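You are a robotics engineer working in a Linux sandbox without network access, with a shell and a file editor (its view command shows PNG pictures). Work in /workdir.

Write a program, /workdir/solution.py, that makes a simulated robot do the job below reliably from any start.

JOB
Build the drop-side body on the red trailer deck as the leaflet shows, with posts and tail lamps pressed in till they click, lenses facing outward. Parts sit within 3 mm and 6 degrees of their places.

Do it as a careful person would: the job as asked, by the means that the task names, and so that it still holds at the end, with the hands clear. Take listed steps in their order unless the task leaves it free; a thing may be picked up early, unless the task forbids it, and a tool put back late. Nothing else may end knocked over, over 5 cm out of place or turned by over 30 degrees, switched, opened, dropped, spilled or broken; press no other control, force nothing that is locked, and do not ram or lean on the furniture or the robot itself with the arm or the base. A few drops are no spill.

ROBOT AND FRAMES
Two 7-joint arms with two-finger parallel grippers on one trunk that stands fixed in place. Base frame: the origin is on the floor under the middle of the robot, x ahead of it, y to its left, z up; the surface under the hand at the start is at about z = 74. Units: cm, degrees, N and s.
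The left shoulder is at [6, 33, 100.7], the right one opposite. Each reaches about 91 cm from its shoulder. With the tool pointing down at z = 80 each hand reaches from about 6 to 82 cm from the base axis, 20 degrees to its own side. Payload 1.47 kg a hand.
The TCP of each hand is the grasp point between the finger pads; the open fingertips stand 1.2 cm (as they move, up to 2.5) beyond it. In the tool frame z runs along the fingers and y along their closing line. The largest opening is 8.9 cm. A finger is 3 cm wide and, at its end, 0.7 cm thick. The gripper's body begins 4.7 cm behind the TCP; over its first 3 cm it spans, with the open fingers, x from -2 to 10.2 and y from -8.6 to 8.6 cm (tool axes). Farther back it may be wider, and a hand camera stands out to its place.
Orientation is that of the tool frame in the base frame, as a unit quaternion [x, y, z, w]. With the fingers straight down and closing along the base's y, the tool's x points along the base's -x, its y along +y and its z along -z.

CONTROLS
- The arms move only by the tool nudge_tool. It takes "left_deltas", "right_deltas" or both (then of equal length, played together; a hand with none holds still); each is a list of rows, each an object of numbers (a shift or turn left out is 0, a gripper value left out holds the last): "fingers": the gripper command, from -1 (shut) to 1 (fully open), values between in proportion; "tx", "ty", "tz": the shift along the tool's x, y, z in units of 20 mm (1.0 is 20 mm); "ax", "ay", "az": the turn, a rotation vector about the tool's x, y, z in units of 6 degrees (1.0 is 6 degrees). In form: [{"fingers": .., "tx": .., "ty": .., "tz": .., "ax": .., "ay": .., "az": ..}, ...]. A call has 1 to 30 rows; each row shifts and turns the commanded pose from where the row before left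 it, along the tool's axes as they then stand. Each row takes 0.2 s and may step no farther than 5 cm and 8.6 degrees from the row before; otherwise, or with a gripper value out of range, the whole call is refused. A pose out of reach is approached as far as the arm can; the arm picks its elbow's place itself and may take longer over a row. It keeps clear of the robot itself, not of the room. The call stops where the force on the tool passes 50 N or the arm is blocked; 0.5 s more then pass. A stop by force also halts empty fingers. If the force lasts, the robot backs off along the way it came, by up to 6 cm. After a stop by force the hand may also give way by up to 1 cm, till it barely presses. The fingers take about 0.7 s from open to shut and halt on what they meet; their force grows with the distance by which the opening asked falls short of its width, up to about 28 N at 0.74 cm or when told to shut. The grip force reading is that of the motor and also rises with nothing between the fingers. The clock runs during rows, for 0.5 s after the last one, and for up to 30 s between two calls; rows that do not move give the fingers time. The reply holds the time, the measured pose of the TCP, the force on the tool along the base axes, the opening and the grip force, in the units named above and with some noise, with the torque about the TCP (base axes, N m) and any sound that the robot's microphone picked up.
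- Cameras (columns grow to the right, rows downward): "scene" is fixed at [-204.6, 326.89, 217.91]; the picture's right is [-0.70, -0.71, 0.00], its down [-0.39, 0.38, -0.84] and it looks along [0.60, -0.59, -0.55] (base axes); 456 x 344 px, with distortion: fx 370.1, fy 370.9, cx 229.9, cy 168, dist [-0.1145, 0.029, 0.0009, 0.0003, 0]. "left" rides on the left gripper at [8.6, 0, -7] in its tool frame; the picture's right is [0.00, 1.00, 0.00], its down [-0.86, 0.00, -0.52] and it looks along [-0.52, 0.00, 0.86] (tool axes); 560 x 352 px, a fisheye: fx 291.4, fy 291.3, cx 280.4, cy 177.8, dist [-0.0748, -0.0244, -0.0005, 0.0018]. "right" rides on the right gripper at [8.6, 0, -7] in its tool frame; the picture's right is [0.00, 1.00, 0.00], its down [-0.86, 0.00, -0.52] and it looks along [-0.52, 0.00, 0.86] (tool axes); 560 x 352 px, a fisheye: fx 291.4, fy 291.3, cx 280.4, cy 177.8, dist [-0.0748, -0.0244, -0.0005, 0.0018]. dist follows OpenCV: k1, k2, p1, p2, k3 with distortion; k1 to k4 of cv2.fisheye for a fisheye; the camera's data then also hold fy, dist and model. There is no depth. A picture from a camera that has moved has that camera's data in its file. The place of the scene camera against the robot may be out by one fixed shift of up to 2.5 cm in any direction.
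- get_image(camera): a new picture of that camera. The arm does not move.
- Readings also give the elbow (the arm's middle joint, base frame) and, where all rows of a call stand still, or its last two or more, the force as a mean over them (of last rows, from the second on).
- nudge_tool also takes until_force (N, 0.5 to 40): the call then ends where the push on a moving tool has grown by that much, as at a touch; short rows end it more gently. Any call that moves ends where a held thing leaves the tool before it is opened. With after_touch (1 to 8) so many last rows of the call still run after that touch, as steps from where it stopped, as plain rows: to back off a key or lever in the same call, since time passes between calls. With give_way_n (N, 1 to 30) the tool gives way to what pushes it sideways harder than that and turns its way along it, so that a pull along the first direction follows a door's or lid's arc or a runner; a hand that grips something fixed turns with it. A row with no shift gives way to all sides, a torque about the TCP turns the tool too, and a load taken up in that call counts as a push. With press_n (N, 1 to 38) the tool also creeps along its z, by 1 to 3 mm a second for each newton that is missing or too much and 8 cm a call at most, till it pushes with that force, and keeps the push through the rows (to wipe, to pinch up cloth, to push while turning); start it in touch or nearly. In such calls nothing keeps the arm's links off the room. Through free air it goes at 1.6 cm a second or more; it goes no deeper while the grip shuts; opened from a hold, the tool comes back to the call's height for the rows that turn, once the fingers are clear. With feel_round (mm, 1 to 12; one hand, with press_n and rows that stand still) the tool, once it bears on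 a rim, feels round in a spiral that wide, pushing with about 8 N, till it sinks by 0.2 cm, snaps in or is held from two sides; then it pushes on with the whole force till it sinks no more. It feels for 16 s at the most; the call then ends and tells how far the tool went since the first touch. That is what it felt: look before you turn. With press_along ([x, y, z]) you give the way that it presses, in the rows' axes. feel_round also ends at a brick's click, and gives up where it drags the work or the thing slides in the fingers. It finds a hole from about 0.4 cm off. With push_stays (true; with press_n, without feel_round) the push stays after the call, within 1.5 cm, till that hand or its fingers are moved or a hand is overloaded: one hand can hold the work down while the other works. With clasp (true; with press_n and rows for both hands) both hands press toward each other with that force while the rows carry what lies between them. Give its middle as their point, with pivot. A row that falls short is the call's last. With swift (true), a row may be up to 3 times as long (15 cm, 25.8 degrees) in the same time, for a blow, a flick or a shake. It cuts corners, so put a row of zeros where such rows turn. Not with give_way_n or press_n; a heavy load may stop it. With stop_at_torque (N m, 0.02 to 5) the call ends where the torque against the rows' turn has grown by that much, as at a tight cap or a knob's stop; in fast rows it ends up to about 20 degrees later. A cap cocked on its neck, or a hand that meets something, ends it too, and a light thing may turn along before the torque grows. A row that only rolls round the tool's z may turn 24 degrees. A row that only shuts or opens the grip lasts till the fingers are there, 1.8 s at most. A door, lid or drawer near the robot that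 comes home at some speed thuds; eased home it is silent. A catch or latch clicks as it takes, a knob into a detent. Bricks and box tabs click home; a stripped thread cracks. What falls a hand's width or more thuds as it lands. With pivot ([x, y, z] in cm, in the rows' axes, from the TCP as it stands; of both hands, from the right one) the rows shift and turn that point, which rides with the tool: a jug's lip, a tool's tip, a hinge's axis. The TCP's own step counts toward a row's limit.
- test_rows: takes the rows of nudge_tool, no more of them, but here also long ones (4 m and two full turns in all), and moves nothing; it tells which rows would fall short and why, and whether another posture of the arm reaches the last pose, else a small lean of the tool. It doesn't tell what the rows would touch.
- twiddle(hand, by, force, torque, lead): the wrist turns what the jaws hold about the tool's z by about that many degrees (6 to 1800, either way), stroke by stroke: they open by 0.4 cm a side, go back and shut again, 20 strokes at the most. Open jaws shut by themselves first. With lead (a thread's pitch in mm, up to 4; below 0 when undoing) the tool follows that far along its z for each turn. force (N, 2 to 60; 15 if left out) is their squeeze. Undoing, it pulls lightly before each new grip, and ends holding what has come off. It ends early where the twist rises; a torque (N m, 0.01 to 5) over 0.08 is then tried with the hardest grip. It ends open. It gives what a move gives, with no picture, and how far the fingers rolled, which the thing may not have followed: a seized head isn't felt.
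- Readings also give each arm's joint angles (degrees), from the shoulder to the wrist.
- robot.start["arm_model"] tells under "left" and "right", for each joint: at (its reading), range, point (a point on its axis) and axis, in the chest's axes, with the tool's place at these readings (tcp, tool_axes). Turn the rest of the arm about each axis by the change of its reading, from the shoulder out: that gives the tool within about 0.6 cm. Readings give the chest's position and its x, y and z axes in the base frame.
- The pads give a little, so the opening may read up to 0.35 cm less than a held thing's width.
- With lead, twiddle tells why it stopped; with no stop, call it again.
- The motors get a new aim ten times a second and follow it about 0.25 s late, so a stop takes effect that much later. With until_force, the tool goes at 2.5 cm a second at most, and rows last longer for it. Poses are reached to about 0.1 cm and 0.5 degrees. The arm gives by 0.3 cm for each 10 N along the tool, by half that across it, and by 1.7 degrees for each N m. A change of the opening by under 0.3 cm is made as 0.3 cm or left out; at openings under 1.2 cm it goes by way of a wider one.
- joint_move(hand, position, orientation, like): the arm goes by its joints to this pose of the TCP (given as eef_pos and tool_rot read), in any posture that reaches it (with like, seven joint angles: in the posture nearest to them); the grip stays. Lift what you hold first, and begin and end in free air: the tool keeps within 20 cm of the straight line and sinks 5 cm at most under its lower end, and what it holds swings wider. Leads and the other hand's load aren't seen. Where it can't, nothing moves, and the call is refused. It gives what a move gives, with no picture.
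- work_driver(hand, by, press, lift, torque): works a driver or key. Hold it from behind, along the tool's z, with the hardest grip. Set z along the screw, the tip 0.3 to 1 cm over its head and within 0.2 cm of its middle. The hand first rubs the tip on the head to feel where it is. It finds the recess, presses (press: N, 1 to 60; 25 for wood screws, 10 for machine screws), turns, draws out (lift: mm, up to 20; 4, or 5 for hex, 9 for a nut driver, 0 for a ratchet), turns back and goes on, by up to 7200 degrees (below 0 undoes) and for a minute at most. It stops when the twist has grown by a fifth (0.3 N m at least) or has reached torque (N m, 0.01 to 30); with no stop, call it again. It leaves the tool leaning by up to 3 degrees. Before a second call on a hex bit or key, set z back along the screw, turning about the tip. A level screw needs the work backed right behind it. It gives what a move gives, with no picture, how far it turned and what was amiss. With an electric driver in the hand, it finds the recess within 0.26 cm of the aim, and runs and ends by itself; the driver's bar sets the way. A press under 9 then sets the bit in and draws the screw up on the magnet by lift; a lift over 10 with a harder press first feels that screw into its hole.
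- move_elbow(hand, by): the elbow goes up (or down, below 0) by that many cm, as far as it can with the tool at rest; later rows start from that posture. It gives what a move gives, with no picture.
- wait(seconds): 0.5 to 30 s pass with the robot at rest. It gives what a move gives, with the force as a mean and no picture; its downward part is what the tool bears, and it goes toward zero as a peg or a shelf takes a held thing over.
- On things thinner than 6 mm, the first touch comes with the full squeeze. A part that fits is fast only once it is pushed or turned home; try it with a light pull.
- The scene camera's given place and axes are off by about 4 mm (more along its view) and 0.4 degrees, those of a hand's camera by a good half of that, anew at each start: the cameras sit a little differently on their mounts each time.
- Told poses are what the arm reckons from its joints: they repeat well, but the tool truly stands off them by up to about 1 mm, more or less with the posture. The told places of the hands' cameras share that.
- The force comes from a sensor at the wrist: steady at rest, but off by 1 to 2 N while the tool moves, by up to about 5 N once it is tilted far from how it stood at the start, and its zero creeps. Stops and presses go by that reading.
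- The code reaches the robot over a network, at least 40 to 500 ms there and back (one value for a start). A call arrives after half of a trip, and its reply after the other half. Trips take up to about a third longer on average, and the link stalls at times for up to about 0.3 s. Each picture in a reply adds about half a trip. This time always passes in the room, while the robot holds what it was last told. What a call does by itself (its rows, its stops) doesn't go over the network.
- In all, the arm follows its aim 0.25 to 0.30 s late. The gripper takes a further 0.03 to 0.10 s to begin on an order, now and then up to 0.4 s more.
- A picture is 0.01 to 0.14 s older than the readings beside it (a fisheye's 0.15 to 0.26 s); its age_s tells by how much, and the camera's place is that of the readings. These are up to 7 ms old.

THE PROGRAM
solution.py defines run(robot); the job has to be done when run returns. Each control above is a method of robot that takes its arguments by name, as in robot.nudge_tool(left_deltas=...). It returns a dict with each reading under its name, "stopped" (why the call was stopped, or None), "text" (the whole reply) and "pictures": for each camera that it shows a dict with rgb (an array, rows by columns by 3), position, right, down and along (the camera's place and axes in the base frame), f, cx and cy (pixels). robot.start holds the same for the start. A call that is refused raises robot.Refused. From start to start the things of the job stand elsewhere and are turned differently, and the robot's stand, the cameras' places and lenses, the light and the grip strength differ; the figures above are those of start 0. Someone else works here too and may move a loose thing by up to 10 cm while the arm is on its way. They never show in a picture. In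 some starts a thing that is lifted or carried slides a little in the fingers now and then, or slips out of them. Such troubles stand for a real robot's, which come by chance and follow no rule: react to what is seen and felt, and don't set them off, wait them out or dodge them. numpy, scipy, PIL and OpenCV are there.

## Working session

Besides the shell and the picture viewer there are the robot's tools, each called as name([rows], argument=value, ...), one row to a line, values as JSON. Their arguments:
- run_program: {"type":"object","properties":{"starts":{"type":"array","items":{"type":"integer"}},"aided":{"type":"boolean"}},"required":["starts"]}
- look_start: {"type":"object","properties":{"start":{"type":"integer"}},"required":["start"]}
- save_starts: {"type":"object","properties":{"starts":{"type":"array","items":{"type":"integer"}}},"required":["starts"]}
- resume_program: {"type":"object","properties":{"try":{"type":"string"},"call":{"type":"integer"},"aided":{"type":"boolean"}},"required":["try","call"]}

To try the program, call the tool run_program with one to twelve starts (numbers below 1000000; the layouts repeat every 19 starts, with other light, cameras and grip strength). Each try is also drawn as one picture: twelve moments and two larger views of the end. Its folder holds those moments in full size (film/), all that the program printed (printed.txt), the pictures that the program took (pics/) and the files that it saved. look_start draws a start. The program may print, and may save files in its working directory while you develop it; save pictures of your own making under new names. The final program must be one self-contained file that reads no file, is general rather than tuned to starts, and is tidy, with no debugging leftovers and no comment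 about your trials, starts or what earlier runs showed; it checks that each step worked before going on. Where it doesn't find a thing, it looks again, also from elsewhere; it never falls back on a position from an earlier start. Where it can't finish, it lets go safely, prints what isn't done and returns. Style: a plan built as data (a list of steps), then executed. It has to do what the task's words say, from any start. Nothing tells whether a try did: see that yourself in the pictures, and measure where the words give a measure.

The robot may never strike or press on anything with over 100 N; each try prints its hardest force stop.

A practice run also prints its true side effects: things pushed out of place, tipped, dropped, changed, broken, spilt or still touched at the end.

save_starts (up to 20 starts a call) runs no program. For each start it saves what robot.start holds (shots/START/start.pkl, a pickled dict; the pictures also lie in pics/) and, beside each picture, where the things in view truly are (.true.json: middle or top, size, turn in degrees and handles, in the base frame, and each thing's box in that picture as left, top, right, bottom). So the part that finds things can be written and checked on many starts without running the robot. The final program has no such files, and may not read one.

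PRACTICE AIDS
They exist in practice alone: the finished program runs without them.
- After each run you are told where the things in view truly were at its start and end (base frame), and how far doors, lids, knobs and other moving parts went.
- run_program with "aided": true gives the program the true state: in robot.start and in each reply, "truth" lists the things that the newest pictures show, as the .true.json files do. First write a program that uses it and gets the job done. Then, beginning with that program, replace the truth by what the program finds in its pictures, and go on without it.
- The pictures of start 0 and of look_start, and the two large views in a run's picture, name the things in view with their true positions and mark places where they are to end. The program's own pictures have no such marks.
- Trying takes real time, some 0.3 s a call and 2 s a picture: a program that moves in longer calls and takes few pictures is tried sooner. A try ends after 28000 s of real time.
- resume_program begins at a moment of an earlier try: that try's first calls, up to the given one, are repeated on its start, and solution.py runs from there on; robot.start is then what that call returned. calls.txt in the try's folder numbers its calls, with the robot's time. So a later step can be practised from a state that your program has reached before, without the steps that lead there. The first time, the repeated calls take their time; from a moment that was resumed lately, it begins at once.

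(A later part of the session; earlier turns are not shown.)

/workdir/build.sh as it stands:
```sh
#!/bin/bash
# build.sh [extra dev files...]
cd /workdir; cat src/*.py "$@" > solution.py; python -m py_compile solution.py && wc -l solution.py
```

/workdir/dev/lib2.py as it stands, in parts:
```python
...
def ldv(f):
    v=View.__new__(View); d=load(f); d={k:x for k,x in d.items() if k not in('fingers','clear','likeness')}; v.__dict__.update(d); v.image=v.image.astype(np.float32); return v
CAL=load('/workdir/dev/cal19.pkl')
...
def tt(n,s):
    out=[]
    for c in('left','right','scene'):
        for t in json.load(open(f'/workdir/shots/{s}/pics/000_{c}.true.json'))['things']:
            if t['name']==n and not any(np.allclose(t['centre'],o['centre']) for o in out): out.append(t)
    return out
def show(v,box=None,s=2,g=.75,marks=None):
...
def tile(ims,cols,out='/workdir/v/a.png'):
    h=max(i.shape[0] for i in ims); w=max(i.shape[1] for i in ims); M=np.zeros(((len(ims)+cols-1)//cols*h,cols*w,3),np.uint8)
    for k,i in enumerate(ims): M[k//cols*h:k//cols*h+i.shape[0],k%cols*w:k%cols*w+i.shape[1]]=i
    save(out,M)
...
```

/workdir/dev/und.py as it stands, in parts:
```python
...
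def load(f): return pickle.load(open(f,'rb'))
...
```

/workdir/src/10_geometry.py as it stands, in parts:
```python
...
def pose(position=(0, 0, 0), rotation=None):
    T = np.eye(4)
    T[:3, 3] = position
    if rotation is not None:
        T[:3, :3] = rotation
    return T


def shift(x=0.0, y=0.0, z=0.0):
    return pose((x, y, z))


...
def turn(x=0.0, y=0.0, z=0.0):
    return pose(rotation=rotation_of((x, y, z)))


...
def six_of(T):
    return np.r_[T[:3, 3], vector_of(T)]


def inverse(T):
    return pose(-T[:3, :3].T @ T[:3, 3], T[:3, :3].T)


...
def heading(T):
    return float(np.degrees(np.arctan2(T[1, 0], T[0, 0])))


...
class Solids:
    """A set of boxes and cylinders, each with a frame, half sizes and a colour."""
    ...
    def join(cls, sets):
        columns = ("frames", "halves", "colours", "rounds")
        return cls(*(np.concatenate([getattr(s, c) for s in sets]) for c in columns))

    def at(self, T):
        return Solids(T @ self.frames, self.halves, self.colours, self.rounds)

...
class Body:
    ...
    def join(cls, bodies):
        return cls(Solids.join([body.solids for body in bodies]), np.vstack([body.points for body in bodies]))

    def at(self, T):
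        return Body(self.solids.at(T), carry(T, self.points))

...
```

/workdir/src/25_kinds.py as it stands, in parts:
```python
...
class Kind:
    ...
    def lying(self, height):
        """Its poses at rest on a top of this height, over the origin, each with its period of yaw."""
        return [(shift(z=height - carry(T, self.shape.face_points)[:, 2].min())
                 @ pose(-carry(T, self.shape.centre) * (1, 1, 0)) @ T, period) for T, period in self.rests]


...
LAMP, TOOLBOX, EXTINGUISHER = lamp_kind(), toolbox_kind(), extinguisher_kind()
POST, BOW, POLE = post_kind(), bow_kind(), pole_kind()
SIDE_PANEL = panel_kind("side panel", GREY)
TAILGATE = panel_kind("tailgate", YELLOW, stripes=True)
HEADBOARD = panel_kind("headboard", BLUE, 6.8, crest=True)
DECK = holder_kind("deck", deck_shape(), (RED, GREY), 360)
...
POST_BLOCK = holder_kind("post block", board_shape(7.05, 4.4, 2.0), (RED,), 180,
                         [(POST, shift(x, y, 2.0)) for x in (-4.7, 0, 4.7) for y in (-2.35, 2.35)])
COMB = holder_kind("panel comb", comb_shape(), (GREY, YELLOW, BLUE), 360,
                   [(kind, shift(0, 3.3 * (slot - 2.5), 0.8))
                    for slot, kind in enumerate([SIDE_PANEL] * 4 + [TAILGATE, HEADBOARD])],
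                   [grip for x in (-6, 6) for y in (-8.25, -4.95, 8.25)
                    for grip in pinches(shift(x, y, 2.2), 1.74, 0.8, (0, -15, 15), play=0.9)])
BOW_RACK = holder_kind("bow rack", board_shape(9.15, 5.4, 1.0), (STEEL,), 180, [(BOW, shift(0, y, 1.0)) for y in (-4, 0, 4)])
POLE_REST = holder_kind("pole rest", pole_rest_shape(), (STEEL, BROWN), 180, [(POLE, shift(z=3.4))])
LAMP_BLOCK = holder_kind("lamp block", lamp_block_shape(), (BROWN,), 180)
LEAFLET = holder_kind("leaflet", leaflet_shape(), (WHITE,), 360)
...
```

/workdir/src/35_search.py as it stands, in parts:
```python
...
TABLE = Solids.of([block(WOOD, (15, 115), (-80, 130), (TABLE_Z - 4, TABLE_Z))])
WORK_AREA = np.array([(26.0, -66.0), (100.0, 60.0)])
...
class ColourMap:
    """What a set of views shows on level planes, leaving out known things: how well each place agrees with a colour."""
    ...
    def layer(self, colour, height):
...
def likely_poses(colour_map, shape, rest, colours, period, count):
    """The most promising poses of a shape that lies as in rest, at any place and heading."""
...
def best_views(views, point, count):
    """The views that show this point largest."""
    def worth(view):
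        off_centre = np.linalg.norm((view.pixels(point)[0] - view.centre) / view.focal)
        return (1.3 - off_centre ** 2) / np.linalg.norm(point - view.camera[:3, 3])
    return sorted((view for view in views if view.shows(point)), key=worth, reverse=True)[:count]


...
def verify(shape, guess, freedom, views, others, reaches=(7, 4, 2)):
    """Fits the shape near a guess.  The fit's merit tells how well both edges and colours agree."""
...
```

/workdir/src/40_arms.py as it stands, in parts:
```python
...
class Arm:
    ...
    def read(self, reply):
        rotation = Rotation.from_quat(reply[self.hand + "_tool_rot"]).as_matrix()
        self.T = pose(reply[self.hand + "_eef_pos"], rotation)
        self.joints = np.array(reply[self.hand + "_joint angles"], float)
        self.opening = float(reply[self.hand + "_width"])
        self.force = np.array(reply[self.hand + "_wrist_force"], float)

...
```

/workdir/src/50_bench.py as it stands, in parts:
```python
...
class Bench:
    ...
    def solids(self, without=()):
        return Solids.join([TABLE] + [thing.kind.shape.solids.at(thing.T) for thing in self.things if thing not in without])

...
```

```bash
cd /workdir && cat src/65_scout* src/70_builder* dev/trace.py
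```

```text
# ---------------------------------------------------------------- looking

FROM_ABOVE = ((0, 31), (90, 25), (-90, 25), (-150, 10))  # bearings from the shoulder's side, and leans
RESTING = (0.5, 0.5, 0.03, 0.05, 0.05, 3.0)
FOUND = 0.17


def gaze(arm, point, span, bearing, lean):
    """The tool's pose from which its camera looks at the point from so far away."""
    tool = turn(z=bearing) @ turn(y=lean) @ DOWN
    camera = tool @ arm.mount
    return moved(tool, np.asarray(point) - span * camera[:3, 2] - camera[:3, 3])


def level(T, rest):
    """The pose nearest to T in which the thing lies exactly as in rest."""
    flat = T @ inverse(rest)
    return shift(*flat[:2, 3]) @ turn(z=heading(flat)) @ rest


class Scout:
    """Keeps the bench true to what the cameras show."""

    def __init__(self, bench, pilot):
        self.bench, self.pilot = bench, pilot

    def glance(self, arm, tool):
        """A view from this pose, in which the hand's load counts as part of the fingers."""
        if arm.partner.load is None:
            self.pilot.park(arm.partner)
        if arm.load is None and arm.opening < WIDE_OPEN - 0.5:
            self.pilot.travel(arm, tool)
            arm.set_fingers(WIDE_OPEN)
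        self.pilot.travel(arm, tool)
        view = arm.look()
        if arm.load is not None:
            view.fingers = Solids.join([view.fingers, arm.load.kind.shape.solids.at(arm.load.T)])
        return view

    def look_around(self, arm, point, span, angles=FROM_ABOVE):
        """Views of a point from several sides, each from as near as the hand can get."""
        inward = (arm.kinematics.shoulder - point) * (1, 1, 0)
        body, views = Body.join([arm.body, hand_body(WIDE_OPEN)]), []
        for bearing, lean in angles:
            bearing += np.degrees(np.arctan2(inward[1], inward[0]))
            tools = [gaze(arm, point + pull * unit(inward) + (0, aside, 0), span + back, bearing, lean) for pull, aside, back in
                     sorted(itertools.product(range(0, 31, 3), (0, 6, 12), (0, 5, 10, 16)), key=sum)]
            room = self.bench.room(without=[arm.load])
            free = (tool for tool, strain in zip(tools, arm.kinematics.solve(tools)[1])
                    if strain < 15 and not body.at(tool).touches(room, 4.0))
            with suppress(Trouble):
                views += [self.glance(arm, tool) for tool in itertools.islice(free, 1)]
        return views

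    def overview(self, span=44):
        """Views that cover the whole work area."""
        views = []
        for arm in self.bench.arms:
            for x, y, lean in ((66, 36, 22), (58, 8, 31)):
                with suppress(Trouble):
                    views.append(self.glance(arm, gaze(arm, (x, y * arm.side, TABLE_Z), span, 180, lean)))
        return views

    def best_fit(self, views, area, kind, shape, rests, without=()):
        known = self.bench.solids(without=list(without) + [arm.load for arm in self.bench.arms])
        fits = search(ColourMap(views, known, area), shape, rests, kind.colours)
        return fits[0] if fits else Fit(np.eye(4), 0.0, 0.0, np.ones(6))

    def discover(self, kind, views):
        """Adds a thing of this kind to the bench; the list of views grows if it takes more looks."""
        shape = Shape.group([(kind.shape, np.eye(4))] + [(part.shape, T) for part, T in kind.load])
        rests = kind.lying(TABLE_Z)[:1]
        for attempt in range(4):
            fit = self.best_fit(views, WORK_AREA, kind, shape, rests)
            if fit.merit > FOUND:
                return self.bench.add(kind, level(fit.T, rests[0][0]))
            if attempt % 2 == 0 and fit.merit > 0:
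                views += self.look_around(self.nearest_arm(fit.T), fit.T[:3, 3], 28, FROM_ABOVE[:2])
            else:
                views += self.overview(38 + 4 * attempt)
        raise Impasse("the %s is nowhere to be seen" % kind.name)

    def survey(self, views):
        """Finds the deck, calibrates the cameras on it, and then finds everything else."""
        bench = self.bench
        views += self.overview()
        deck = bench.deck = self.discover(DECK, views)
        close = [view for arm in bench.arms[::-1] for view in self.look_around(arm, deck.T[:3, 3], 29)]
        others = Solids.join([TABLE, DECK.shape.solids.subset(slice(3)).at(deck.T)])
        front = max((deck.T @ side for side in BOTH_SIDES),
                    key=lambda T: verify(LEDGES, T, (0.3, 0.3, 0.03, 0.1, 0.1, 0.5), views + close, others, (5, 3, 2)).support)
        T, mounts = calibrate(DECK.shape, front, close)
        deck.put(T, None)
        for viewer in views + bench.arms:
            viewer.mount = mounts.get(viewer.hand, viewer.mount)
        views += close
        for kind in (COMB, POST_BLOCK, BOW_RACK, POLE_REST):
            self.discover(kind, views)
        bench.add(LEAFLET, find_leaflet(views, bench.solids()).T)
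        bench.clutter = find_clutter(views, bench.solids())
        for kind in (TOOLBOX, LAMP, LAMP, EXTINGUISHER, LAMP_BLOCK):
            self.discover(kind, views)
        bench.clutter = find_clutter(views, bench.solids())

    def nearest_arm(self, T):
        return min(self.bench.arms, key=lambda arm: np.linalg.norm(arm.kinematics.shoulder - T[:3, 3]))

    def find_again(self, thing):
        """Searches for a thing that has been moved or dropped: first nearby, then all over the table."""
        bench, kind = self.bench, thing.kind
        family, shape = bench.family(thing), bench.shape_of(thing)
        centre = np.r_[carry(thing.T, shape.centre)[:2], TABLE_Z]
        rests = kind.lying(TABLE_Z) + (kind.lying(TABLE_Z + DECK_HEIGHT) if kind.entry else [])
        thing.put(moved(thing.T, -50 * UP), None)
        arm = next((arm for arm in bench.arms if arm.load is not None), self.nearest_arm(thing.T))
        views = self.look_around(arm, centre, 32, FROM_ABOVE[:3])
        fit = self.best_fit(views, centre[:2] + [(-16, -16), (16, 16)], kind, shape, rests, family)
        if fit.merit < FOUND:
            views += self.overview()
            fit = self.best_fit(views, WORK_AREA, kind, shape, rests, family)
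        if 0 < fit.merit < FOUND:
            views += self.look_around(self.nearest_arm(fit.T), fit.T[:3, 3], 28, FROM_ABOVE[:2])
            fit = self.best_fit(views, WORK_AREA, kind, shape, rests, family)
        if fit.merit < FOUND:
            raise Impasse("the %s is nowhere to be seen" % kind.name)
        thing.put(fit.T, None)

    def refit(self, view, thing, freedom, pivot, reaches=(6, 3, 2)):
        """The fit, in one view, of a thing with all that it bears."""
        partner = next(arm for arm in self.bench.arms if arm.hand != view.hand)
        others = Solids.join([self.bench.solids(without=self.bench.family(thing)), view.fingers, partner.solids])
        return fit_shape(self.bench.shape_of(thing), thing.T, freedom, [(view, others)], reaches, pivot)

    def confirm(self, view, thing, point):
        """Corrects the pose of a thing on the table around a point of it.  If it is gone, finds it and calls the move off."""
        fit = self.refit(view, thing, RESTING, inverse(thing.T) @ pose(point), (12, 6, 3, 2))
        if thing.kind.entry:
            known = Solids.join([self.bench.solids(without=[thing]), view.fingers])
            rest = shift(*-thing.T[:2, 3]) @ thing.T
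            rivals = search(ColourMap([view], known, point[:2] + [(-5, -5), (5, 5)]), thing.kind.shape, [(rest, 360)], thing.kind.colours, 4)
            fit = max([fit] + [rival for rival in rivals if rival.support > fit.support + 0.03 and rival.good()], key=lambda fit: fit.support)
        if not fit.good(0.5):
            self.find_again(thing)
            raise Trouble("the %s was not where it had been" % thing.kind.name)
        moved_far = distance(fit.T, thing.T) > 1.0 or angle_between(fit.T, thing.T) > 12
        thing.put(fit.T, thing.parent)
        if moved_far:
            raise Trouble("the %s lies otherwise than it seemed" % thing.kind.name)

    def confirm_part(self, view, part):
        """The same for a part wherever it is: loose, in a holder, on the deck or in the other hand."""
        centre = carry(part.T, part.kind.shape.centre)
        if part.parent is None:
            return self.confirm(view, part, centre)
        if isinstance(part.parent, Thing):
            self.confirm(view, part.parent, centre)
        fit = self.refit(view, part, (0.3, 0.15, 0.05, 0.5, 0.5, 2), pose(part.kind.shape.centre))
        if fit.good(0.4):
            part.put(fit.T, part.parent)
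        elif isinstance(part.parent, Thing):
            self.find_again(part)
            raise Trouble("the %s was not in its place" % part.kind.name)

    def confirm_load(self, view, arm):
        """Corrects the pose of a part that has slid between the fingers."""
        part, grip = arm.load, arm.grip
        fit = self.refit(view, part, (0.15, 0.02, 0.15, 0.2, 2.0, 0.2), grip.tool)
        slip = six_of(inverse(part.T @ grip.tool) @ fit.T @ grip.tool)
        share = 1.0 if np.linalg.norm(slip[:3]) > 0.25 or abs(slip[4]) > 2.5 else 0.3
        if fit.good(0.4):
            part.put(part.T @ grip.tool @ twist(share * slip) @ inverse(grip.tool), arm)


# ---------------------------------------------------------------- building

HOME = 0.35         # a part this near to its seat's height has found its socket
CLICK_FORCES = (26, 34)
ATTEMPTS = 8


class Builder:
    """Carries out the moves of the parts, and checks each."""

    def __init__(self, robot):
        left, right = arms = [Arm(robot, hand) for hand in HANDS]
        left.partner, right.partner = right, left
        self.bench = Bench(arms)
        self.pilot = Pilot(self.bench)
        self.scout = Scout(self.bench, self.pilot)
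        self.dragged = np.zeros(3)

    # ---- holding and letting go

    def grasp(self, thing, move):
        """Brings the open hand to its grip and shuts it."""
        arm, grip = move.arm, move.grip
        if arm.partner.load is None:
            self.pilot.park(arm.partner)
        if abs(arm.opening - grip.opening) > 0.2:
            arm.set_fingers(grip.opening)
        self.pilot.travel(arm, hover(thing.T @ grip.tool))
        self.scout.confirm_part(arm.look(), thing)
        tool = thing.T @ grip.tool
        arrived = arm.slide(threshold(tool), tool, pace=1.0, until_force=7) or distance(arm.T, tool) < 0.25
        if arrived:
            arm.set_fingers(0)
        if not arrived or abs(arm.opening - grip.width) > 0.4:
            self.withdraw(arm, grip.opening)
            raise Trouble("the fingers missed the %s" % thing.kind.name)

    def withdraw(self, arm, opening):
        arm.set_fingers(opening)
        arm.load = arm.grip = None
        arm.slide(threshold(arm.aim), hover(arm.aim), pace=1.5)

    def release(self, arm, parent):
        arm.load.put(arm.load.T, parent)
        self.withdraw(arm, arm.grip.opening)

    def check_hold(self, arm):
        """If the part has slipped out of the fingers, finds it and calls the move off."""
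        if arm.opening < arm.grip.width - 0.38:
            part, arm.load, arm.grip = arm.load, None, None
            self.scout.find_again(part)
            raise Trouble("the %s slipped out of the fingers" % part.kind.name)

    def carry(self, arm, target):
        try:
            self.pilot.travel(arm, target)
        finally:
            self.check_hold(arm)

    @staticmethod
    def adopt(move):
        """Of the symmetric ways to describe how the part is held, takes the one that this move has."""
        arm, part = move.arm, move.arm.load
        twin = min(part.kind.twins, key=lambda twin: angle_between(part.local @ twin @ move.grip.tool, np.eye(4)))
        part.local, arm.grip = part.local @ twin, move.grip

    # ---- the moves

    def take(self, part, move):
        arm, giver = move.arm, part.parent
        self.grasp(part, move)
        off = six_of(inverse(arm.T) @ part.T @ move.grip.tool) * (1, 0, 1, 0, 1, 0)
        part.put(arm.T @ twist(off) @ inverse(move.grip.tool), arm)
        arm.load, arm.grip, part.seat = part, move.grip, None
        if isinstance(giver, Arm):
            self.withdraw(giver, giver.grip.opening)
            self.pilot.park(giver)
        else:
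            arm.slide(moved(arm.aim, 3 * UP), pace=1.0)
        self.check_hold(arm)

    def offer(self, part, move):
        self.carry(move.arm, move.place @ move.grip.tool)
        self.scout.confirm_load(move.arm.look(), move.arm)

    def rest(self, part, move):
        arm = move.arm
        self.adopt(move)
        self.carry(arm, moved(move.place @ inverse(part.local), 2.5 * UP))
        self.scout.confirm_load(arm.look(), arm)
        arm.slide(moved(move.place @ inverse(part.local), -0.2 * UP), pace=0.25, until_force=2.5)
        self.release(arm, None)
        part.put(moved(move.place, -0.04 * UP), None)

    def drag(self, holder, move):
        arm, by = move.arm, move.place[:3, 3] - holder.T[:3, 3]
        self.grasp(holder, move)
        start = arm.aim
        arm.slide(moved(start, by * (0, 1, 0)), moved(start, by), pace=0.5, until_force=12)
        by = (arm.T - start)[:3, 3] * (1, 1, 0)
        holder.put(moved(holder.T, by), None)
        self.dragged += by
        self.withdraw(arm, move.grip.opening)

    def seat(self, part, move):
        arm, deck, entry = move.arm, self.bench.deck, part.kind.entry
        self.adopt(move)
        self.pilot.park(arm.partner)
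        for _ in range(3):
            self.carry(arm, moved(deck.T @ move.seat @ inverse(part.local), (entry + 1.8) * UP))
            view = arm.look()
            self.scout.confirm_load(view, arm)
            self.scout.confirm(view, deck, (deck.T @ move.seat)[:3, 3])
            goal = deck.T @ move.seat @ inverse(part.local)
            if self.insert(arm, goal, entry):
                break
            arm.slide(moved(arm.aim, (goal[2, 3] + entry + 1.8 - arm.aim[2, 3]) * UP), pace=1.0)
        else:
            raise Trouble("the %s does not go in" % part.kind.name)
        clicked = part.kind.clicks and self.click(arm, goal)
        self.release(arm, deck)
        part.local, part.seat = move.seat, move.seat
        view = arm.look()
        self.scout.confirm_part(view, part)

    @staticmethod
    def insert(arm, goal, entry):
        """Lowers the part into its socket, feeling for it if it lands on the rim."""
        arm.slide(moved(goal, (entry + 0.5) * UP), pace=1.0)
        arm.clicked = False
        arm.slide(moved(goal, -0.6 * UP), pace=0.3, until_force=5)
        if arm.T[2, 3] - goal[2, 3] > HOME:
            arm.slide(still=4, press_n=8, feel_round=4, press_along=[float(x) for x in -arm.T[2, :3]])
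        return arm.T[2, 3] - goal[2, 3] < HOME

    @staticmethod
    def click(arm, goal):
        for force in CLICK_FORCES:
            if not arm.clicked:
                arm.slide(moved(arm.aim, -2.0 * UP), pace=0.15, until_force=force)
        return arm.clicked

    # ---- the plan

    def open_seats(self, step):
        return [seat for seat in step.seats if not any(thing.seat is seat for thing in self.bench.things)]

    def next_moves(self, step, shunned):
        """The part of this step that is to be moved next, and its moves."""
        loose = [thing for thing in self.bench.things if thing.kind is step.kind and thing.seat is None]
        for part in sorted(loose, key=lambda part: (not isinstance(part.parent, Arm), part.T[0, 3])):
            moves = plan_moves(self.bench, part, self.open_seats(step), shunned)
            if moves:
                return part, moves
        raise Impasse("no hand can bring a %s to its place" % step.kind.name)

    def carry_out(self, step):
        shunned = []
        while self.open_seats(step):
            part, moves = self.next_moves(step, shunned)
            try:
                for move in moves:
                    getattr(self, move.act)(self.bench.comb if move.act == "drag" else part, move)
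            except Trouble as trouble:
                shunned.append(move.grip)
                print("Trying again:", trouble)
                if len(shunned) > ATTEMPTS + len(step.seats):
                    raise Impasse(trouble) from None


def run(robot):
    builder = Builder(robot)
    try:
        builder.scout.survey([View(arm.hand, robot.start["pictures"][arm.hand], arm.T, arm.mount, arm.balance)
                              for arm in builder.bench.arms])
        for step in PLAN:
            builder.carry_out(step)
    except Impasse as impasse:
        print("Stopped:", impasse)
    for arm in builder.bench.arms:
        builder.pilot.park(arm)


import pickle, time, traceback, os
np.set_printoptions(precision=2,suppress=True,linewidth=190)
LOG=open('log.txt','w',buffering=1); T0=time.time(); COUNT={'call':0,'pic':0}; CTX={}
def log(*a): print(*a,file=LOG)
def f2(v): return '['+' '.join('%.2f'%x for x in v)+']'
def wrap(cls,name,before=None,after=None):
    raw=cls.__dict__[name] if isinstance(cls,type) else globals()[name]; old=raw.__func__ if isinstance(raw,staticmethod) else raw
    def new(*a,**k):
        c=before(*a,**k) if before else None
        r=old(*a,**k)
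        if after: after(r,c,*a,**k)
        return r
    if isinstance(cls,type): setattr(cls,name,staticmethod(new) if isinstance(raw,staticmethod) else new)
    else: globals()[name]=new
def _call(self,control,**arguments):
    COUNT['call']+=1
    try: reply=control(**arguments)
    except self.robot.Refused as e: log('   REFUSED',self.hand,str(e)[:200]); raise
    CTX['reply']=reply; _oldcall(self,lambda **k:reply)
_oldcall=Arm._call; Arm._call=_call
def brief(t): return (t or '').replace('the force on the tool changed by as much as was asked; the commanded pose now lies on the row\'s line, as far along as the tool got','UF').replace(' hand)',')').replace('the commanded pose','cp')[:230]
def state(a,tag,goal):
    r=CTX.get('reply',{}); log('   #%d t%.0f'%(COUNT['call'],r.get('clock',0)),a.hand[0],tag,f2(a.T[:3,3]),'e',f2(a.T[:3,3]-goal[:3,3]),'%.1f'%angle_between(a.T,goal),'F',np.round(a.force,0),'w%.2f'%a.opening,brief(a.stopped),r.get('heard') or '')
wrap(Arm,'slide',lambda a,*t,**k:a.aim,lambda r,c,a,*t,**k:state(a,'slide'+''.join(' %s%s'%(n[0],v) for n,v in k.items() if n in('until_force','press_n')),t[-1] if t else c))
wrap(Arm,'swing',None,lambda r,c,a,t:state(a,'swing' if r else 'SWINGFAIL',t))
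wrap(Arm,'set_fingers',None,lambda r,c,a,o:state(a,'fing%.1f'%o,a.aim))
def _look(r,c,a):
    COUNT['call']+=1; COUNT['pic']+=1; r.name='%03d'%COUNT['pic']; d=dict(r.__dict__); d['image']=r.image.astype(np.float16); b=CTX.get('bench')
    if b: d['things']=[(t.kind.name,t.T,type(t.parent).__name__) for t in b.things]; d['partner']=(a.partner.T,a.partner.opening)
    pickle.dump(d,open('v_%s.pkl'%r.name,'wb')); log('   #%d look'%COUNT['call'],a.hand[0],r.name)
wrap(Arm,'look',None,_look)
wrap(Scout,'refit',None,lambda f,c,s,view,thing,freedom,pivot,*a:log('  fit',thing.kind.name,f2(six_of(inverse(thing.T@pivot)@f.T@pivot)),'%.2f %.0f'%(f.support,f.amount)))
wrap(Scout,'best_fit',None,lambda f,c,s,views,area,kind,*a:log('  search',kind.name,'%.2f'%f.merit,f2(six_of(f.T))))
wrap(Scout,'find_again',lambda s,t:log('  FIND AGAIN',t.kind.name))
def _snap(tag):
    b=CTX['bench']; idx={id(t):i for i,t in enumerate(b.things)}
    pickle.dump(dict(things=[(t.kind.name,t.local,t.parent.hand if isinstance(t.parent,Arm) else idx.get(id(t.parent)),None if t.seat is None else [(i,j) for i,st in enumerate(PLAN) for j,s in enumerate(st.seats) if s is t.seat][0]) for t in b.things],clutter=b.clutter,
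        arms=[(a.mount,a.aim,a.balance,None if a.grip is None else a.load.kind.grips.index(a.grip),a.told_mount) for a in b.arms],start=CTX['start'],dragged=CTX['builder'].dragged),open('s_%04d.pkl'%COUNT['call'],'wb'))
for _n in('take','offer','rest','drag','seat'):
    wrap(Builder,_n,(lambda n:lambda s,p,m:log('%s %s %s lean %.0f at %s real %.0f'%(n.upper(),p.kind.name,m.arm.hand,np.degrees(np.arccos(np.clip(-(m.place@m.grip.tool)[2,2],-1,1))),f2(m.place[:3,3]),time.time()-T0)))(_n))
wrap(Builder,'next_moves',lambda s,*a:(_snap(''),log('== resume at',COUNT['call'])))
wrap(Builder,'insert',None,lambda r,c,arm,goal,*a:log('  inserted',r,f2(arm.T[:3,3]-goal[:3,3])))
_oldinit=Trouble.__init__
def _tinit(self,*a): log('  TROUBLE',*a); _oldinit(self,*a)
Trouble.__init__=_tinit
def _init(r,c,s,robot):
    CTX['bench']=s.bench; CTX['builder']=s
wrap(Builder,'__init__',None,_init)
KINDS={k.name:k for k in (DECK,COMB,POST_BLOCK,BOW_RACK,POLE_REST,LEAFLET,TOOLBOX,LAMP,EXTINGUISHER,LAMP_BLOCK,POST,BOW,POLE,SIDE_PANEL,TAILGATE,HEADBOARD)}
_run=run
def run(robot):
    if 'arm_model' in robot.start and robot.start['clock']<0.01:
        CTX['start']={k:({h:{q:(x[::64,::64] if q=='rgb' else x) for q,x in p.items()} for h,p in v.items()} if k=='pictures' else v) for k,v in robot.start.items()}
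    else:
        d=pickle.load(open(open('/workdir/dev/resume.txt').read().strip(),'rb')); CTX['start']=d['start']; now=robot.start; real=robot
        class Rb:
            start=d['start']
            def __getattr__(s,k): return getattr(real,k)
        robot=Rb()
        def restore(self,views):
            b=self.bench; b.clutter=d['clutter']; b.things=[Thing(KINDS[n],l) for n,l,_,_ in d['things']]; b.deck=b.things[0]; CTX['builder'].dragged=d['dragged']
            for t,(_,_,p,seat) in zip(b.things,d['things']):
                t.parent=None if p is None else b.arms[HANDS.index(p)] if isinstance(p,str) else b.things[p]; t.seat=None if seat is None else PLAN[seat[0]].seats[seat[1]]
                if isinstance(p,str): t.parent.load=t
            for a,(m,aim,bal,g,tm) in zip(b.arms,d['arms']):
                a.read(now); a.mount,a.aim,a.balance,a.told_mount=m,aim,bal,tm; a.grip=None if g is None else a.load.kind.grips[g]
            COUNT['call']=int(open('/workdir/dev/resume.txt').read().strip()[-8:-4])
        Scout.survey=restore
    try: _run(robot)
    except Exception: log(traceback.format_exc()); print(traceback.format_exc()[-600:])
    import resource; log('END real %.0f cpu %.0f mem %d'%(time.time()-T0,time.process_time(),resource.getrusage(resource.RUSAGE_SELF).ru_maxrss/1024))
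```

```bash
cd /workdir && cat dev/lib2.py; ls runs/013_start3 runs/013_start3/pics | head -80; cat runs/013_start3/printed.txt
```

```text
import glob,pickle,sys,time,json
sys.path.insert(0,'/workdir/dev')
import und
from und import load,save,grid
for _f in sorted(glob.glob('/workdir/src/*.py')): exec(compile(open(_f).read(),_f,'exec'))
np.set_printoptions(precision=2,suppress=True,linewidth=190)
def ldv(f):
    v=View.__new__(View); d=load(f); d={k:x for k,x in d.items() if k not in('fingers','clear','likeness')}; v.__dict__.update(d); v.image=v.image.astype(np.float32); return v
CAL=load('/workdir/dev/cal19.pkl')
def views_of(s):
    d=glob.glob(f'/workdir/runs/01[12]_start{s}')[0]; vs=[ldv(f) for f in sorted(glob.glob(d+'/v_*.pkl'))]
    for v in vs: v.mount=CAL[s][1][v.hand]
    return vs
def tt(n,s):
    out=[]
    for c in('left','right','scene'):
        for t in json.load(open(f'/workdir/shots/{s}/pics/000_{c}.true.json'))['things']:
            if t['name']==n and not any(np.allclose(t['centre'],o['centre']) for o in out): out.append(t)
    return out
def show(v,box=None,s=2,g=.75,marks=None):
    im=(255*np.clip(v.image/255,0,1)**g).astype(np.uint8)
    im=cv2.resize(im,None,fx=s,fy=s,interpolation=cv2.INTER_CUBIC)
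    for pts,c in marks or []:
        px,ins=v.pixels(pts)
        for p in px[ins]:
            x,y=np.rint((p+.5)*s-.5).astype(int); im[y:y+1+(s>=2),x:x+1+(s>=2)]=c
    if box is not None:
        if len(box)==3:
            c=v.pixels(np.array(box[0],float))[0]; x=int(np.clip(c[0]-box[1]/2,0,560-box[1])); y=int(np.clip(c[1]-box[2]/2,0,352-box[2])); box=(x,y,x+box[1],y+box[2])
        im=im[int(box[1]*s):int(box[1]*s)+int((box[3]-box[1])*s),int(box[0]*s):int(box[0]*s)+int((box[2]-box[0])*s)]
    im=np.ascontiguousarray(im[::-1,::-1]); cv2.putText(im,str(getattr(v,'name','')),(5,16),0,0.55,(255,255,0),1); return im
def edge_marks(view,shape,T,others):
    e=expected_edges(view,shape,T,others)
    if not len(e.points): return []
    rays,trust=match_edges(view,e,T,2); err=edge_errors(view,e,T,rays)[0]; ok=(trust>.3)&(abs(err)<1.2); P=carry(T,e.points)
    return [(P[ok],(0,255,0)),(P[~ok],(255,0,255))]
def tile(ims,cols,out='/workdir/v/a.png'):
    h=max(i.shape[0] for i in ims); w=max(i.shape[1] for i in ims); M=np.zeros(((len(ims)+cols-1)//cols*h,cols*w,3),np.uint8)
    for k,i in enumerate(ims): M[k//cols*h:k//cols*h+i.shape[0],k%cols*w:k%cols*w+i.shape[1]]=i
    save(out,M)
def rect(view,F,ur,vr,ppc,gamma=1.0):
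    a=np.arange(ur[0],ur[1],1/ppc); b=np.arange(vr[0],vr[1],1/ppc)
    P=F[:3,3]+a[None,:,None]*F[:3,0]+b[:,None,None]*F[:3,1]
    m=view.pixels(P)[0].astype(np.float32)
    im=cv2.remap(view.image,m,None,cv2.INTER_CUBIC); im=(255*np.clip(im/255,0,1)**gamma).astype(np.uint8)
    return grid(im,ur,vr,ppc)
def edge_table(shape,sights,minn=8):
    """sights: (view, T, others)"""
    rows={}
    for v,T,o in sights:
        e=expected_edges(v,shape,T,o)
        if not len(e.points): continue
        r,tr=match_edges(v,e,T,3); err,sl,_=edge_errors(v,e,T,r); sl=sl@T[:3,:3]
        for p,w,r,s,t in zip(e.points,e.ways,err,sl,tr):
            if t<.3 or abs(r)>3: continue
            a=int(np.argmax(abs(w))); k=(a,)+tuple(np.round(np.delete(p,a),2)); rows.setdefault(k,[]).append(np.r_[np.delete(s,a),r])
    for k in sorted(rows):
        A=np.array(rows[k])
        if len(A)<minn: continue
        d=-np.linalg.solve(A[:,:2].T@A[:,:2]+np.eye(2)*50,A[:,:2].T@A[:,2]); print('xyz'[k[0]],np.array(k[1:]),len(A),'->',np.array(k[1:])+d)
def campose(pic): return camera_pose(pic)
def toolpose(st,h): return pose(st[h+'_eef_pos'],Rotation.from_quat(st[h+'_tool_rot']).as_matrix())
def V(n,h,run='005_start3'):
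    st=load('/workdir/shots/3/start.pkl'); M=inverse(toolpose(st,h))@campose(st['pictures'][h]); pic=load(f'/workdir/runs/{run}/snap_{n}.pkl')['pic']
    v=View(h,pic,campose(pic)@inverse(M),load('/workdir/dev/cal3.pkl')[0][h],white_balance(st['pictures'][h]['rgb'])); v.name=n; return v
def oth(v,extra=[]): return Solids.join([TABLE,v.fingers]+extra)
def smooth_support(shape,T,v,o):
    e=expected_edges(v,shape,T,o)
    if not len(e.points): return 0,0
    r,tr=match_edges(v,e,T,3); err=edge_errors(v,e,T,r)[0]
    return float(e.weights@(np.minimum(1.5*tr,1)/(1+(err/.8)**2))),float(e.weights.sum())
def tune(make,par,groups,free,steps=(.08,.04,.02),fixed=()):
    """groups: [ [T, views, extra] ]; coordinate descent over the sizes"""
    def cost(par,keep=False):
        S,off=make(**par); a=b=0
        for g in groups:
            sights=[(v,oth(v,g[2])) for v in g[1]]; T0=g[0]@off
            T=fit_shape(S,T0,free,sights,(3,2),level_pivot(S,T0)).T
            if keep: g.append(T) if len(g)==3 else g.__setitem__(3,T)
            for v,o in sights: x,y=smooth_support(S,T,v,o); a+=x; b+=y
        return a/b
    best=cost(par); print('start %.3f'%best)
    for st in steps:
        for k in par:
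            if k in fixed: continue
            for d in(st,-st):
                moved_=False
                while True:
                    q=dict(par); q[k]=round(par[k]+d,3); c=cost(q)
                    if c>best+.001: best,par,moved_=c,q,True
                    else: break
                if moved_: break
        print('%.3f'%best,par)
    cost(par,True); return make(**par)[0]
runs/013_start3:
calls.txt
film
film.png
log.txt
pics
printed.txt
solution.py
v_001.pkl
v_002.pkl
v_003.pkl
v_004.pkl
v_005.pkl
v_006.pkl
v_007.pkl
v_008.pkl
v_009.pkl
v_010.pkl
v_011.pkl
v_012.pkl
v_013.pkl
v_014.pkl
v_015.pkl
v_016.pkl
v_017.pkl
v_018.pkl
v_019.pkl
v_020.pkl
v_021.pkl
v_022.pkl
v_023.pkl
v_024.pkl
v_025.pkl

runs/013_start3/pics:
000_left.json
000_left.png
000_right.json
000_right.png
000_scene.json
000_scene.png
004_left.json
004_left.png
006_left.json
006_left.png
010_right.json
010_right.png
012_right.json
012_right.png
015_right.json
015_right.png
017_right.json
017_right.png
020_right.json
020_right.png
022_right.json
022_right.png
026_left.json
026_left.png
029_left.json
029_left.png
032_left.json
032_left.png
034_left.json
034_left.png
041_right.json
041_right.png
045_left.json
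045_left.png
048_left.json
048_left.png
050_left.json
050_left.png
053_left.json
053_left.png
056_right.json
056_right.png
059_right.json
059_right.png
063_left.json
Stopped: the tail lamp is nowhere to be seen
```

```bash
cd /workdir && cat > dev/y1.py <<'EOF'
from lib2 import *
for n in ('tail lamp','toolbox','fire extinguisher'):
    print(n,tt(n,3))
print(set(t['name'] for c in('left','right','scene') for t in json.load(open(f'/workdir/shots/3/pics/000_{c}.true.json'))['things']))
vs=[ldv(f'/workdir/runs/013_start3/v_{i:03d}.pkl') for i in (1,2,3,4,14,13)]
tile([show(v,s=1) for v in vs],2)
EOF
cd dev && OMP_NUM_THREADS=1 python y1.py; cat u4.py | head -60
```

```text
tail lamp []
toolbox []
fire extinguisher []
{'ridge pole', 'model toolbox', 'striped tailgate', 'trailer deck', 'body post', 'side panel', 'headboard', 'model fire extinguisher', 'roof bow'}
from r1 import *
for s in map(int,sys.argv[1:]):
    vs=views_of(s); found,_=load(f'/workdir/dev/w{s}.pkl'); b=bench_of(s); t=time.time()
    lf=[x for x in b.things if x.kind is LEAFLET][0]; f=find_leaflet(vs,b.solids([lf])); lf.put(f.T,None)
    if f.support<.9: print(s,f.support,f.T[:3,3],heading(f.T))
    cl=find_clutter(vs,b.solids())
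    pickle.dump(([(n,f.T if n=='leaflet' else T) for n,T in found],cl),open(f'/workdir/dev/w{s}.pkl','wb'))
```

View /workdir/v/a.png

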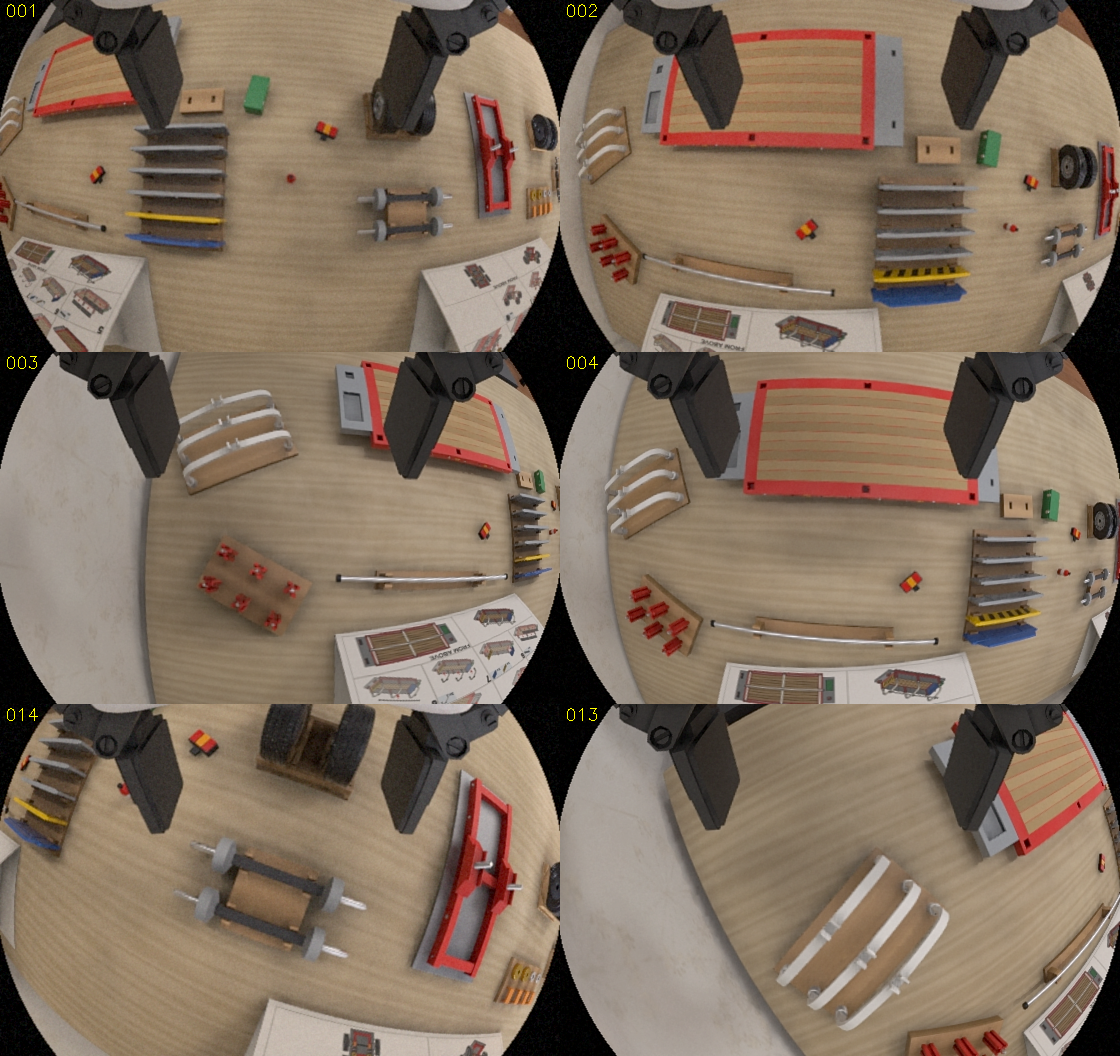

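```bash
cd /workdir/dev && cat u1.py r1.py; cat > y2.py <<'EOF'
from lib2 import *
run='/workdir/runs/013_start3'
vs=[ldv(f'{run}/v_{i:03d}.pkl') for i in range(1,15)]
KINDS={k.name:k for k in (DECK,COMB,POST_BLOCK,BOW_RACK,POLE_REST,LEAFLET,TOOLBOX,LAMP,EXTINGUISHER,LAMP_BLOCK,POST,BOW,POLE,SIDE_PANEL,TAILGATE,HEADBOARD)}
last=vs[-1]
for v in vs: v.mount=[w for w in vs if w.hand==v.hand][-1].mount
for n,T,p in last.things:
    if p=='NoneType': print(n,six_of(T))
known=Solids.join([TABLE]+[KINDS[n].shape.solids.at(T) for n,T,p in last.things])
cm=ColourMap(vs[:-1],known,WORK_AREA)
for rest,per in LAMP.lying(74)[:1]:
    for sc,T in likely_poses(cm,LAMP.shape,rest,LAMP.colours,per,8):
        f=verify(LAMP.shape,T,(0.6, 0.6, 0.06, 0.3, 0.3, 8),cm.views,known)
        print('%.2f'%sc,T[:3,3],'%.2f %.2f %.0f'%(f.merit,f.support,f.amount),[v.name for v in best_views(cm.views,T[:3,3],4)])
EOF
OMP_NUM_THREADS=1 python y2.py
```

```text
from lib2 import *
import os
def go(s):
    vs=views_of(s); TD=CAL[s][0]; known=[TABLE,DECK.shape.solids.at(TD)]; out=f'{s:2d} '; found=[('deck',TD)]
    for k in (COMB,POST_BLOCK,BOW_RACK,POLE_REST,LEAFLET,TOOLBOX,LAMP,LAMP,EXTINGUISHER,LAMP_BLOCK):
        t=time.time(); G=Shape.group([(k.shape,np.eye(4))]+[(c.shape,T) for c,T in k.load])
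        if k is LEAFLET: fits=[find_leaflet(vs,Solids.join(known))]; fits[0].merit=fits[0].support
        else: fits=search(ColourMap(vs,Solids.join(known),WORK_AREA),G,k.lying(74)[:1],k.colours)
        f=fits[0]; other=[g.merit for g in fits if distance(g.T,f.T)>3]+[0]
        out+='%s %.2f/%.2f '%(k.name[:6],f.merit,other[0])+('(%.0f %.0f %.0f) '%(*f.T[:2,3],heading(f.T)) if k in(LAMP,EXTINGUISHER,LEAFLET) else '')
        known.append(G.solids.at(f.T)); found.append((k.name,f.T))
    cl=find_clutter(vs,Solids.join(known)); pickle.dump((found,cl),open(f'/workdir/dev/w{s}.pkl','wb'))
    return out+str(len(cl))
for s in map(int,sys.argv[1:]): print(go(s),flush=True)
from lib2 import *
KINDS={k.name:k for k in (DECK,COMB,POST_BLOCK,BOW_RACK,POLE_REST,LEAFLET,TOOLBOX,LAMP,EXTINGUISHER,LAMP_BLOCK)}
def bench_of(s):
    class Rb: start=load(f'/workdir/shots/{s}/start.pkl')
    arms=[Arm(Rb,h) for h in HANDS]; arms[0].partner,arms[1].partner=arms[1],arms[0]
    b=Bench(arms); found,b.clutter=load(f'/workdir/dev/w{s}.pkl')
    for n,T in found: b.add(KINDS[n],T)
    b.deck=b.things[0]; return b
def desc(r):
    o=''
    for m in r:
        t=m.place@m.grip.tool; o+=f"{m.act[0]}{m.arm.hand[0].upper()}{np.degrees(np.arccos(np.clip(-t[2,2],-1,1))):.0f}"; st=strains(m.arm,t)[0]; o+=(f'({st:.0f})' if st>8 else '')+'-'
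    return o[:-1]
def go(s):
    b=bench_of(s); out=f'{s:2d}'; t=time.time()
    for step in PLAN:
        seats=list(step.seats); out+=f' | {step.kind.name[:4]}'
        parts=sorted([p for p in b.things if p.kind is step.kind],key=lambda p:p.T[0,3])
        for p in parts:
            r=plan_moves(b,p,seats)
            while r and r[-1].act=='drag':
                c=[x for x in b.things if x.kind is COMB][0]; out+=' D%.0f,%.0f'%tuple((r[-1].place-c.T)[:2,3]); c.put(r[-1].place,None); r=plan_moves(b,p,seats)
            if not r: out+=' NONE@%.0f,%.0f'%tuple(p.T[:2,3]); seat=seats[0]
            else: out+=' '+desc(r); seat=r[-1].seat
            seats=[x for x in seats if x is not seat]; p.put(b.deck.T@seat,b.deck)
    return out+' %.0fs'%(time.time()-t)
if __name__=='__main__':
    for s in map(int,sys.argv[1:]): print(go(s),flush=True)
deck [44.54 -3.37 78.62  0.01 -0.   87.62]
panel comb [ 69.3   20.86  74.    -0.    -0.   -91.25]
post block [ 74.74 -39.69  74.     0.     0.    60.87]
bow rack [ 53.42 -43.35  74.     0.     0.   111.39]
pole rest [ 74.88 -10.32  74.     0.     0.    85.69]
leaflet [81.49 -6.61 74.1   0.11  0.21  2.48]
toolbox [54.18 33.12 74.    0.    0.   62.58]
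tail lamp [ 60.47  44.09  74.5  -17.32 -88.78 -17.32]
0.16 [75.15 58.4  74.5 ] 0.03 0.16 36 ['001', '002', '004']
0.16 [76.05 58.4  74.5 ] 0.05 0.24 45 ['001', '002', '004']
0.16 [36.05  6.4  74.5 ] 0.00 0.11 5 ['012', '006', '010', '005']
0.16 [70.35 58.4  74.5 ] 0.03 0.17 40 ['001', '002', '004']
0.14 [ 51.42 -23.5   74.5 ] 0.03 0.11 52 ['013', '011', '004', '012']
0.13 [52.46 18.46 74.5 ] 0.02 0.18 23 ['002', '009', '010', '008']
0.13 [46.86 18.46 74.5 ] 0.00 0.04 22 ['010', '002', '005', '008']
0.13 [71.25 58.4  74.5 ] 0.03 0.17 41 ['001', '002', '004']
```

```bash
cd /workdir/dev && cat >> y2.py <<'EOF'
ims=[]
for c,h in ((RED,75),(AMBER,75),(BLACK,75),(WOOD,74)):
    L=cm.layer(c,h); ims.append(cv2.resize(np.dstack([(255*L).astype(np.uint8)]*3).transpose(1,0,2)[::-1,::-1],None,fx=1.7,fy=1.7))
tile(ims,2)
EOF
OMP_NUM_THREADS=1 python y2.py >/dev/null
```

```text
(no output)
```

View /workdir/v/a.png

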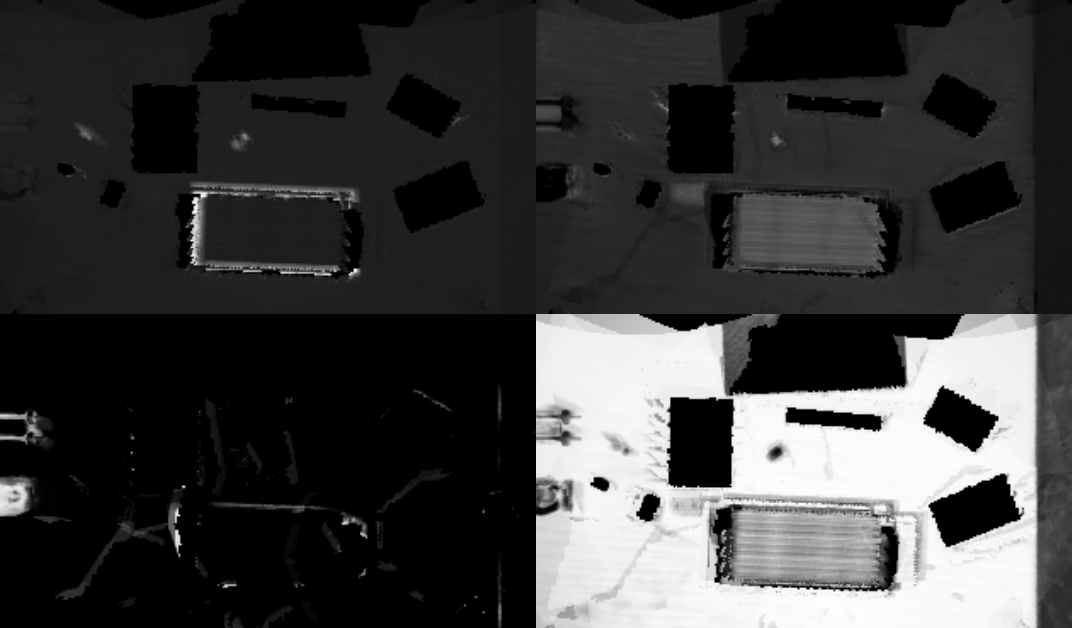

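```bash
cd /workdir && python - <<'EOF'
import re
p='src/65_scout.py'; s=open(p).read()
s=s.replace('''    flat = T @ inverse(rest)
    return shift(*flat[:2, 3]) @ turn(z=heading(flat)) @ rest
''','''    flat = turn(z=heading(T @ inverse(rest))) @ rest
    return pose((T[0, 3], T[1, 3], rest[2, 3]), flat[:3, :3])
''')
open(p,'w').write(s)
EOF
./build.sh dev/trace.py; cd dev; python -c "
from lib2 import *
print(six_of(CAL[3][0]))"
```

```text
1974 solution.py
[44.88 -4.29 78.6   0.01  0.   87.79]
```

run_program(starts=[3])

```text
start 3: the program ran to its end; ended at 693 s after 247 calls; force stops 0; side effects: tb lamp1 is still touched; picture: runs/014_start3/film.png
truly, at the start (base frame, cm): trailer deck middle [44.8, -4.8, 76.3], turned 88.0 degrees; side panel middle [59.8, 20.6, 77.1], turned -91.0 degrees; side panel middle [63.1, 20.5, 77.1], turned -91.0 degrees; side panel middle [66.4, 20.4, 77.1], turned -91.0 degrees; side panel middle [69.7, 20.4, 77.1], turned -91.0 degrees; striped tailgate middle [73.0, 20.3, 77.1], turned -91.0 degrees; headboard middle [76.3, 20.2, 78.2], turned -91.0 degrees; roof bow middle [48.6, -45.3, 79.0], turned -69.0 degrees; roof bow middle [52.3, -43.8, 79.0], turned -69.0 degrees; roof bow middle [56.0, -42.3, 79.0], turned -69.0 degrees; ridge pole middle [74.5, -10.6, 77.4], turned -94.0 degrees; model toolbox middle [53.8, 32.2, 75.5], turned -103.0 degrees; model fire extinguisher middle [67.1, 37.3, 76.1], turned -157.0 degrees; body post middle [74.6, -34.6, 78.5], turned -119.0 degrees; body post middle [78.8, -37.0, 78.5], turned -119.0 degrees; body post middle [72.2, -38.9, 78.5], turned -119.0 degrees
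truly, at the end (base frame, cm): trailer deck middle [44.9, -4.1, 76.3], turned 88.0 degrees; roof bow middle [48.6, -45.3, 79.0], turned -69.0 degrees; roof bow middle [52.3, -43.8, 79.0], turned -69.0 degrees; roof bow middle [56.0, -42.3, 79.0], turned -69.0 degrees; ridge pole middle [74.5, -10.6, 77.4], turned -94.0 degrees; body post middle [74.6, -34.6, 78.5], turned -119.0 degrees; body post middle [78.8, -37.0, 78.5], turned -119.0 degrees; body post middle [72.2, -38.9, 78.5], turned -119.0 degrees; body post middle [76.4, -41.2, 78.5], turned -119.0 degrees; body post middle [69.9, -43.1, 78.5], turned -119.0 degrees; body post middle [74.1, -45.4, 78.5], turned -119.0 degrees; tail lamp middle [66.7, 3.1, 74.6], turned 40.0 degrees; tail lamp middle [27.4, -40.0, 105.2], turned 0.0 degrees; pin board middle [52.3, -43.8, 74.9], turned -69.0 degrees; trailer wheel middle [56.5, 57.4, 79.0], turned -90.0 degrees
Trying again: the tail lamp does not go in
Trying again: the tail lamp does not go in
Trying again: the tail lamp does not go in
Trying again: the deck was not where it had been
Trying again: the tail lamp does not go in
Trying again: the tail lamp does not go in
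Trying again: the tail lamp does not go in
Trying again: the tail lamp does not go in
Trying again: the tail lamp does not go in
Trying again: the tail lamp does not go in
Trying again: the right hand met something on its way
Stopped: the right hand met something on its way
```

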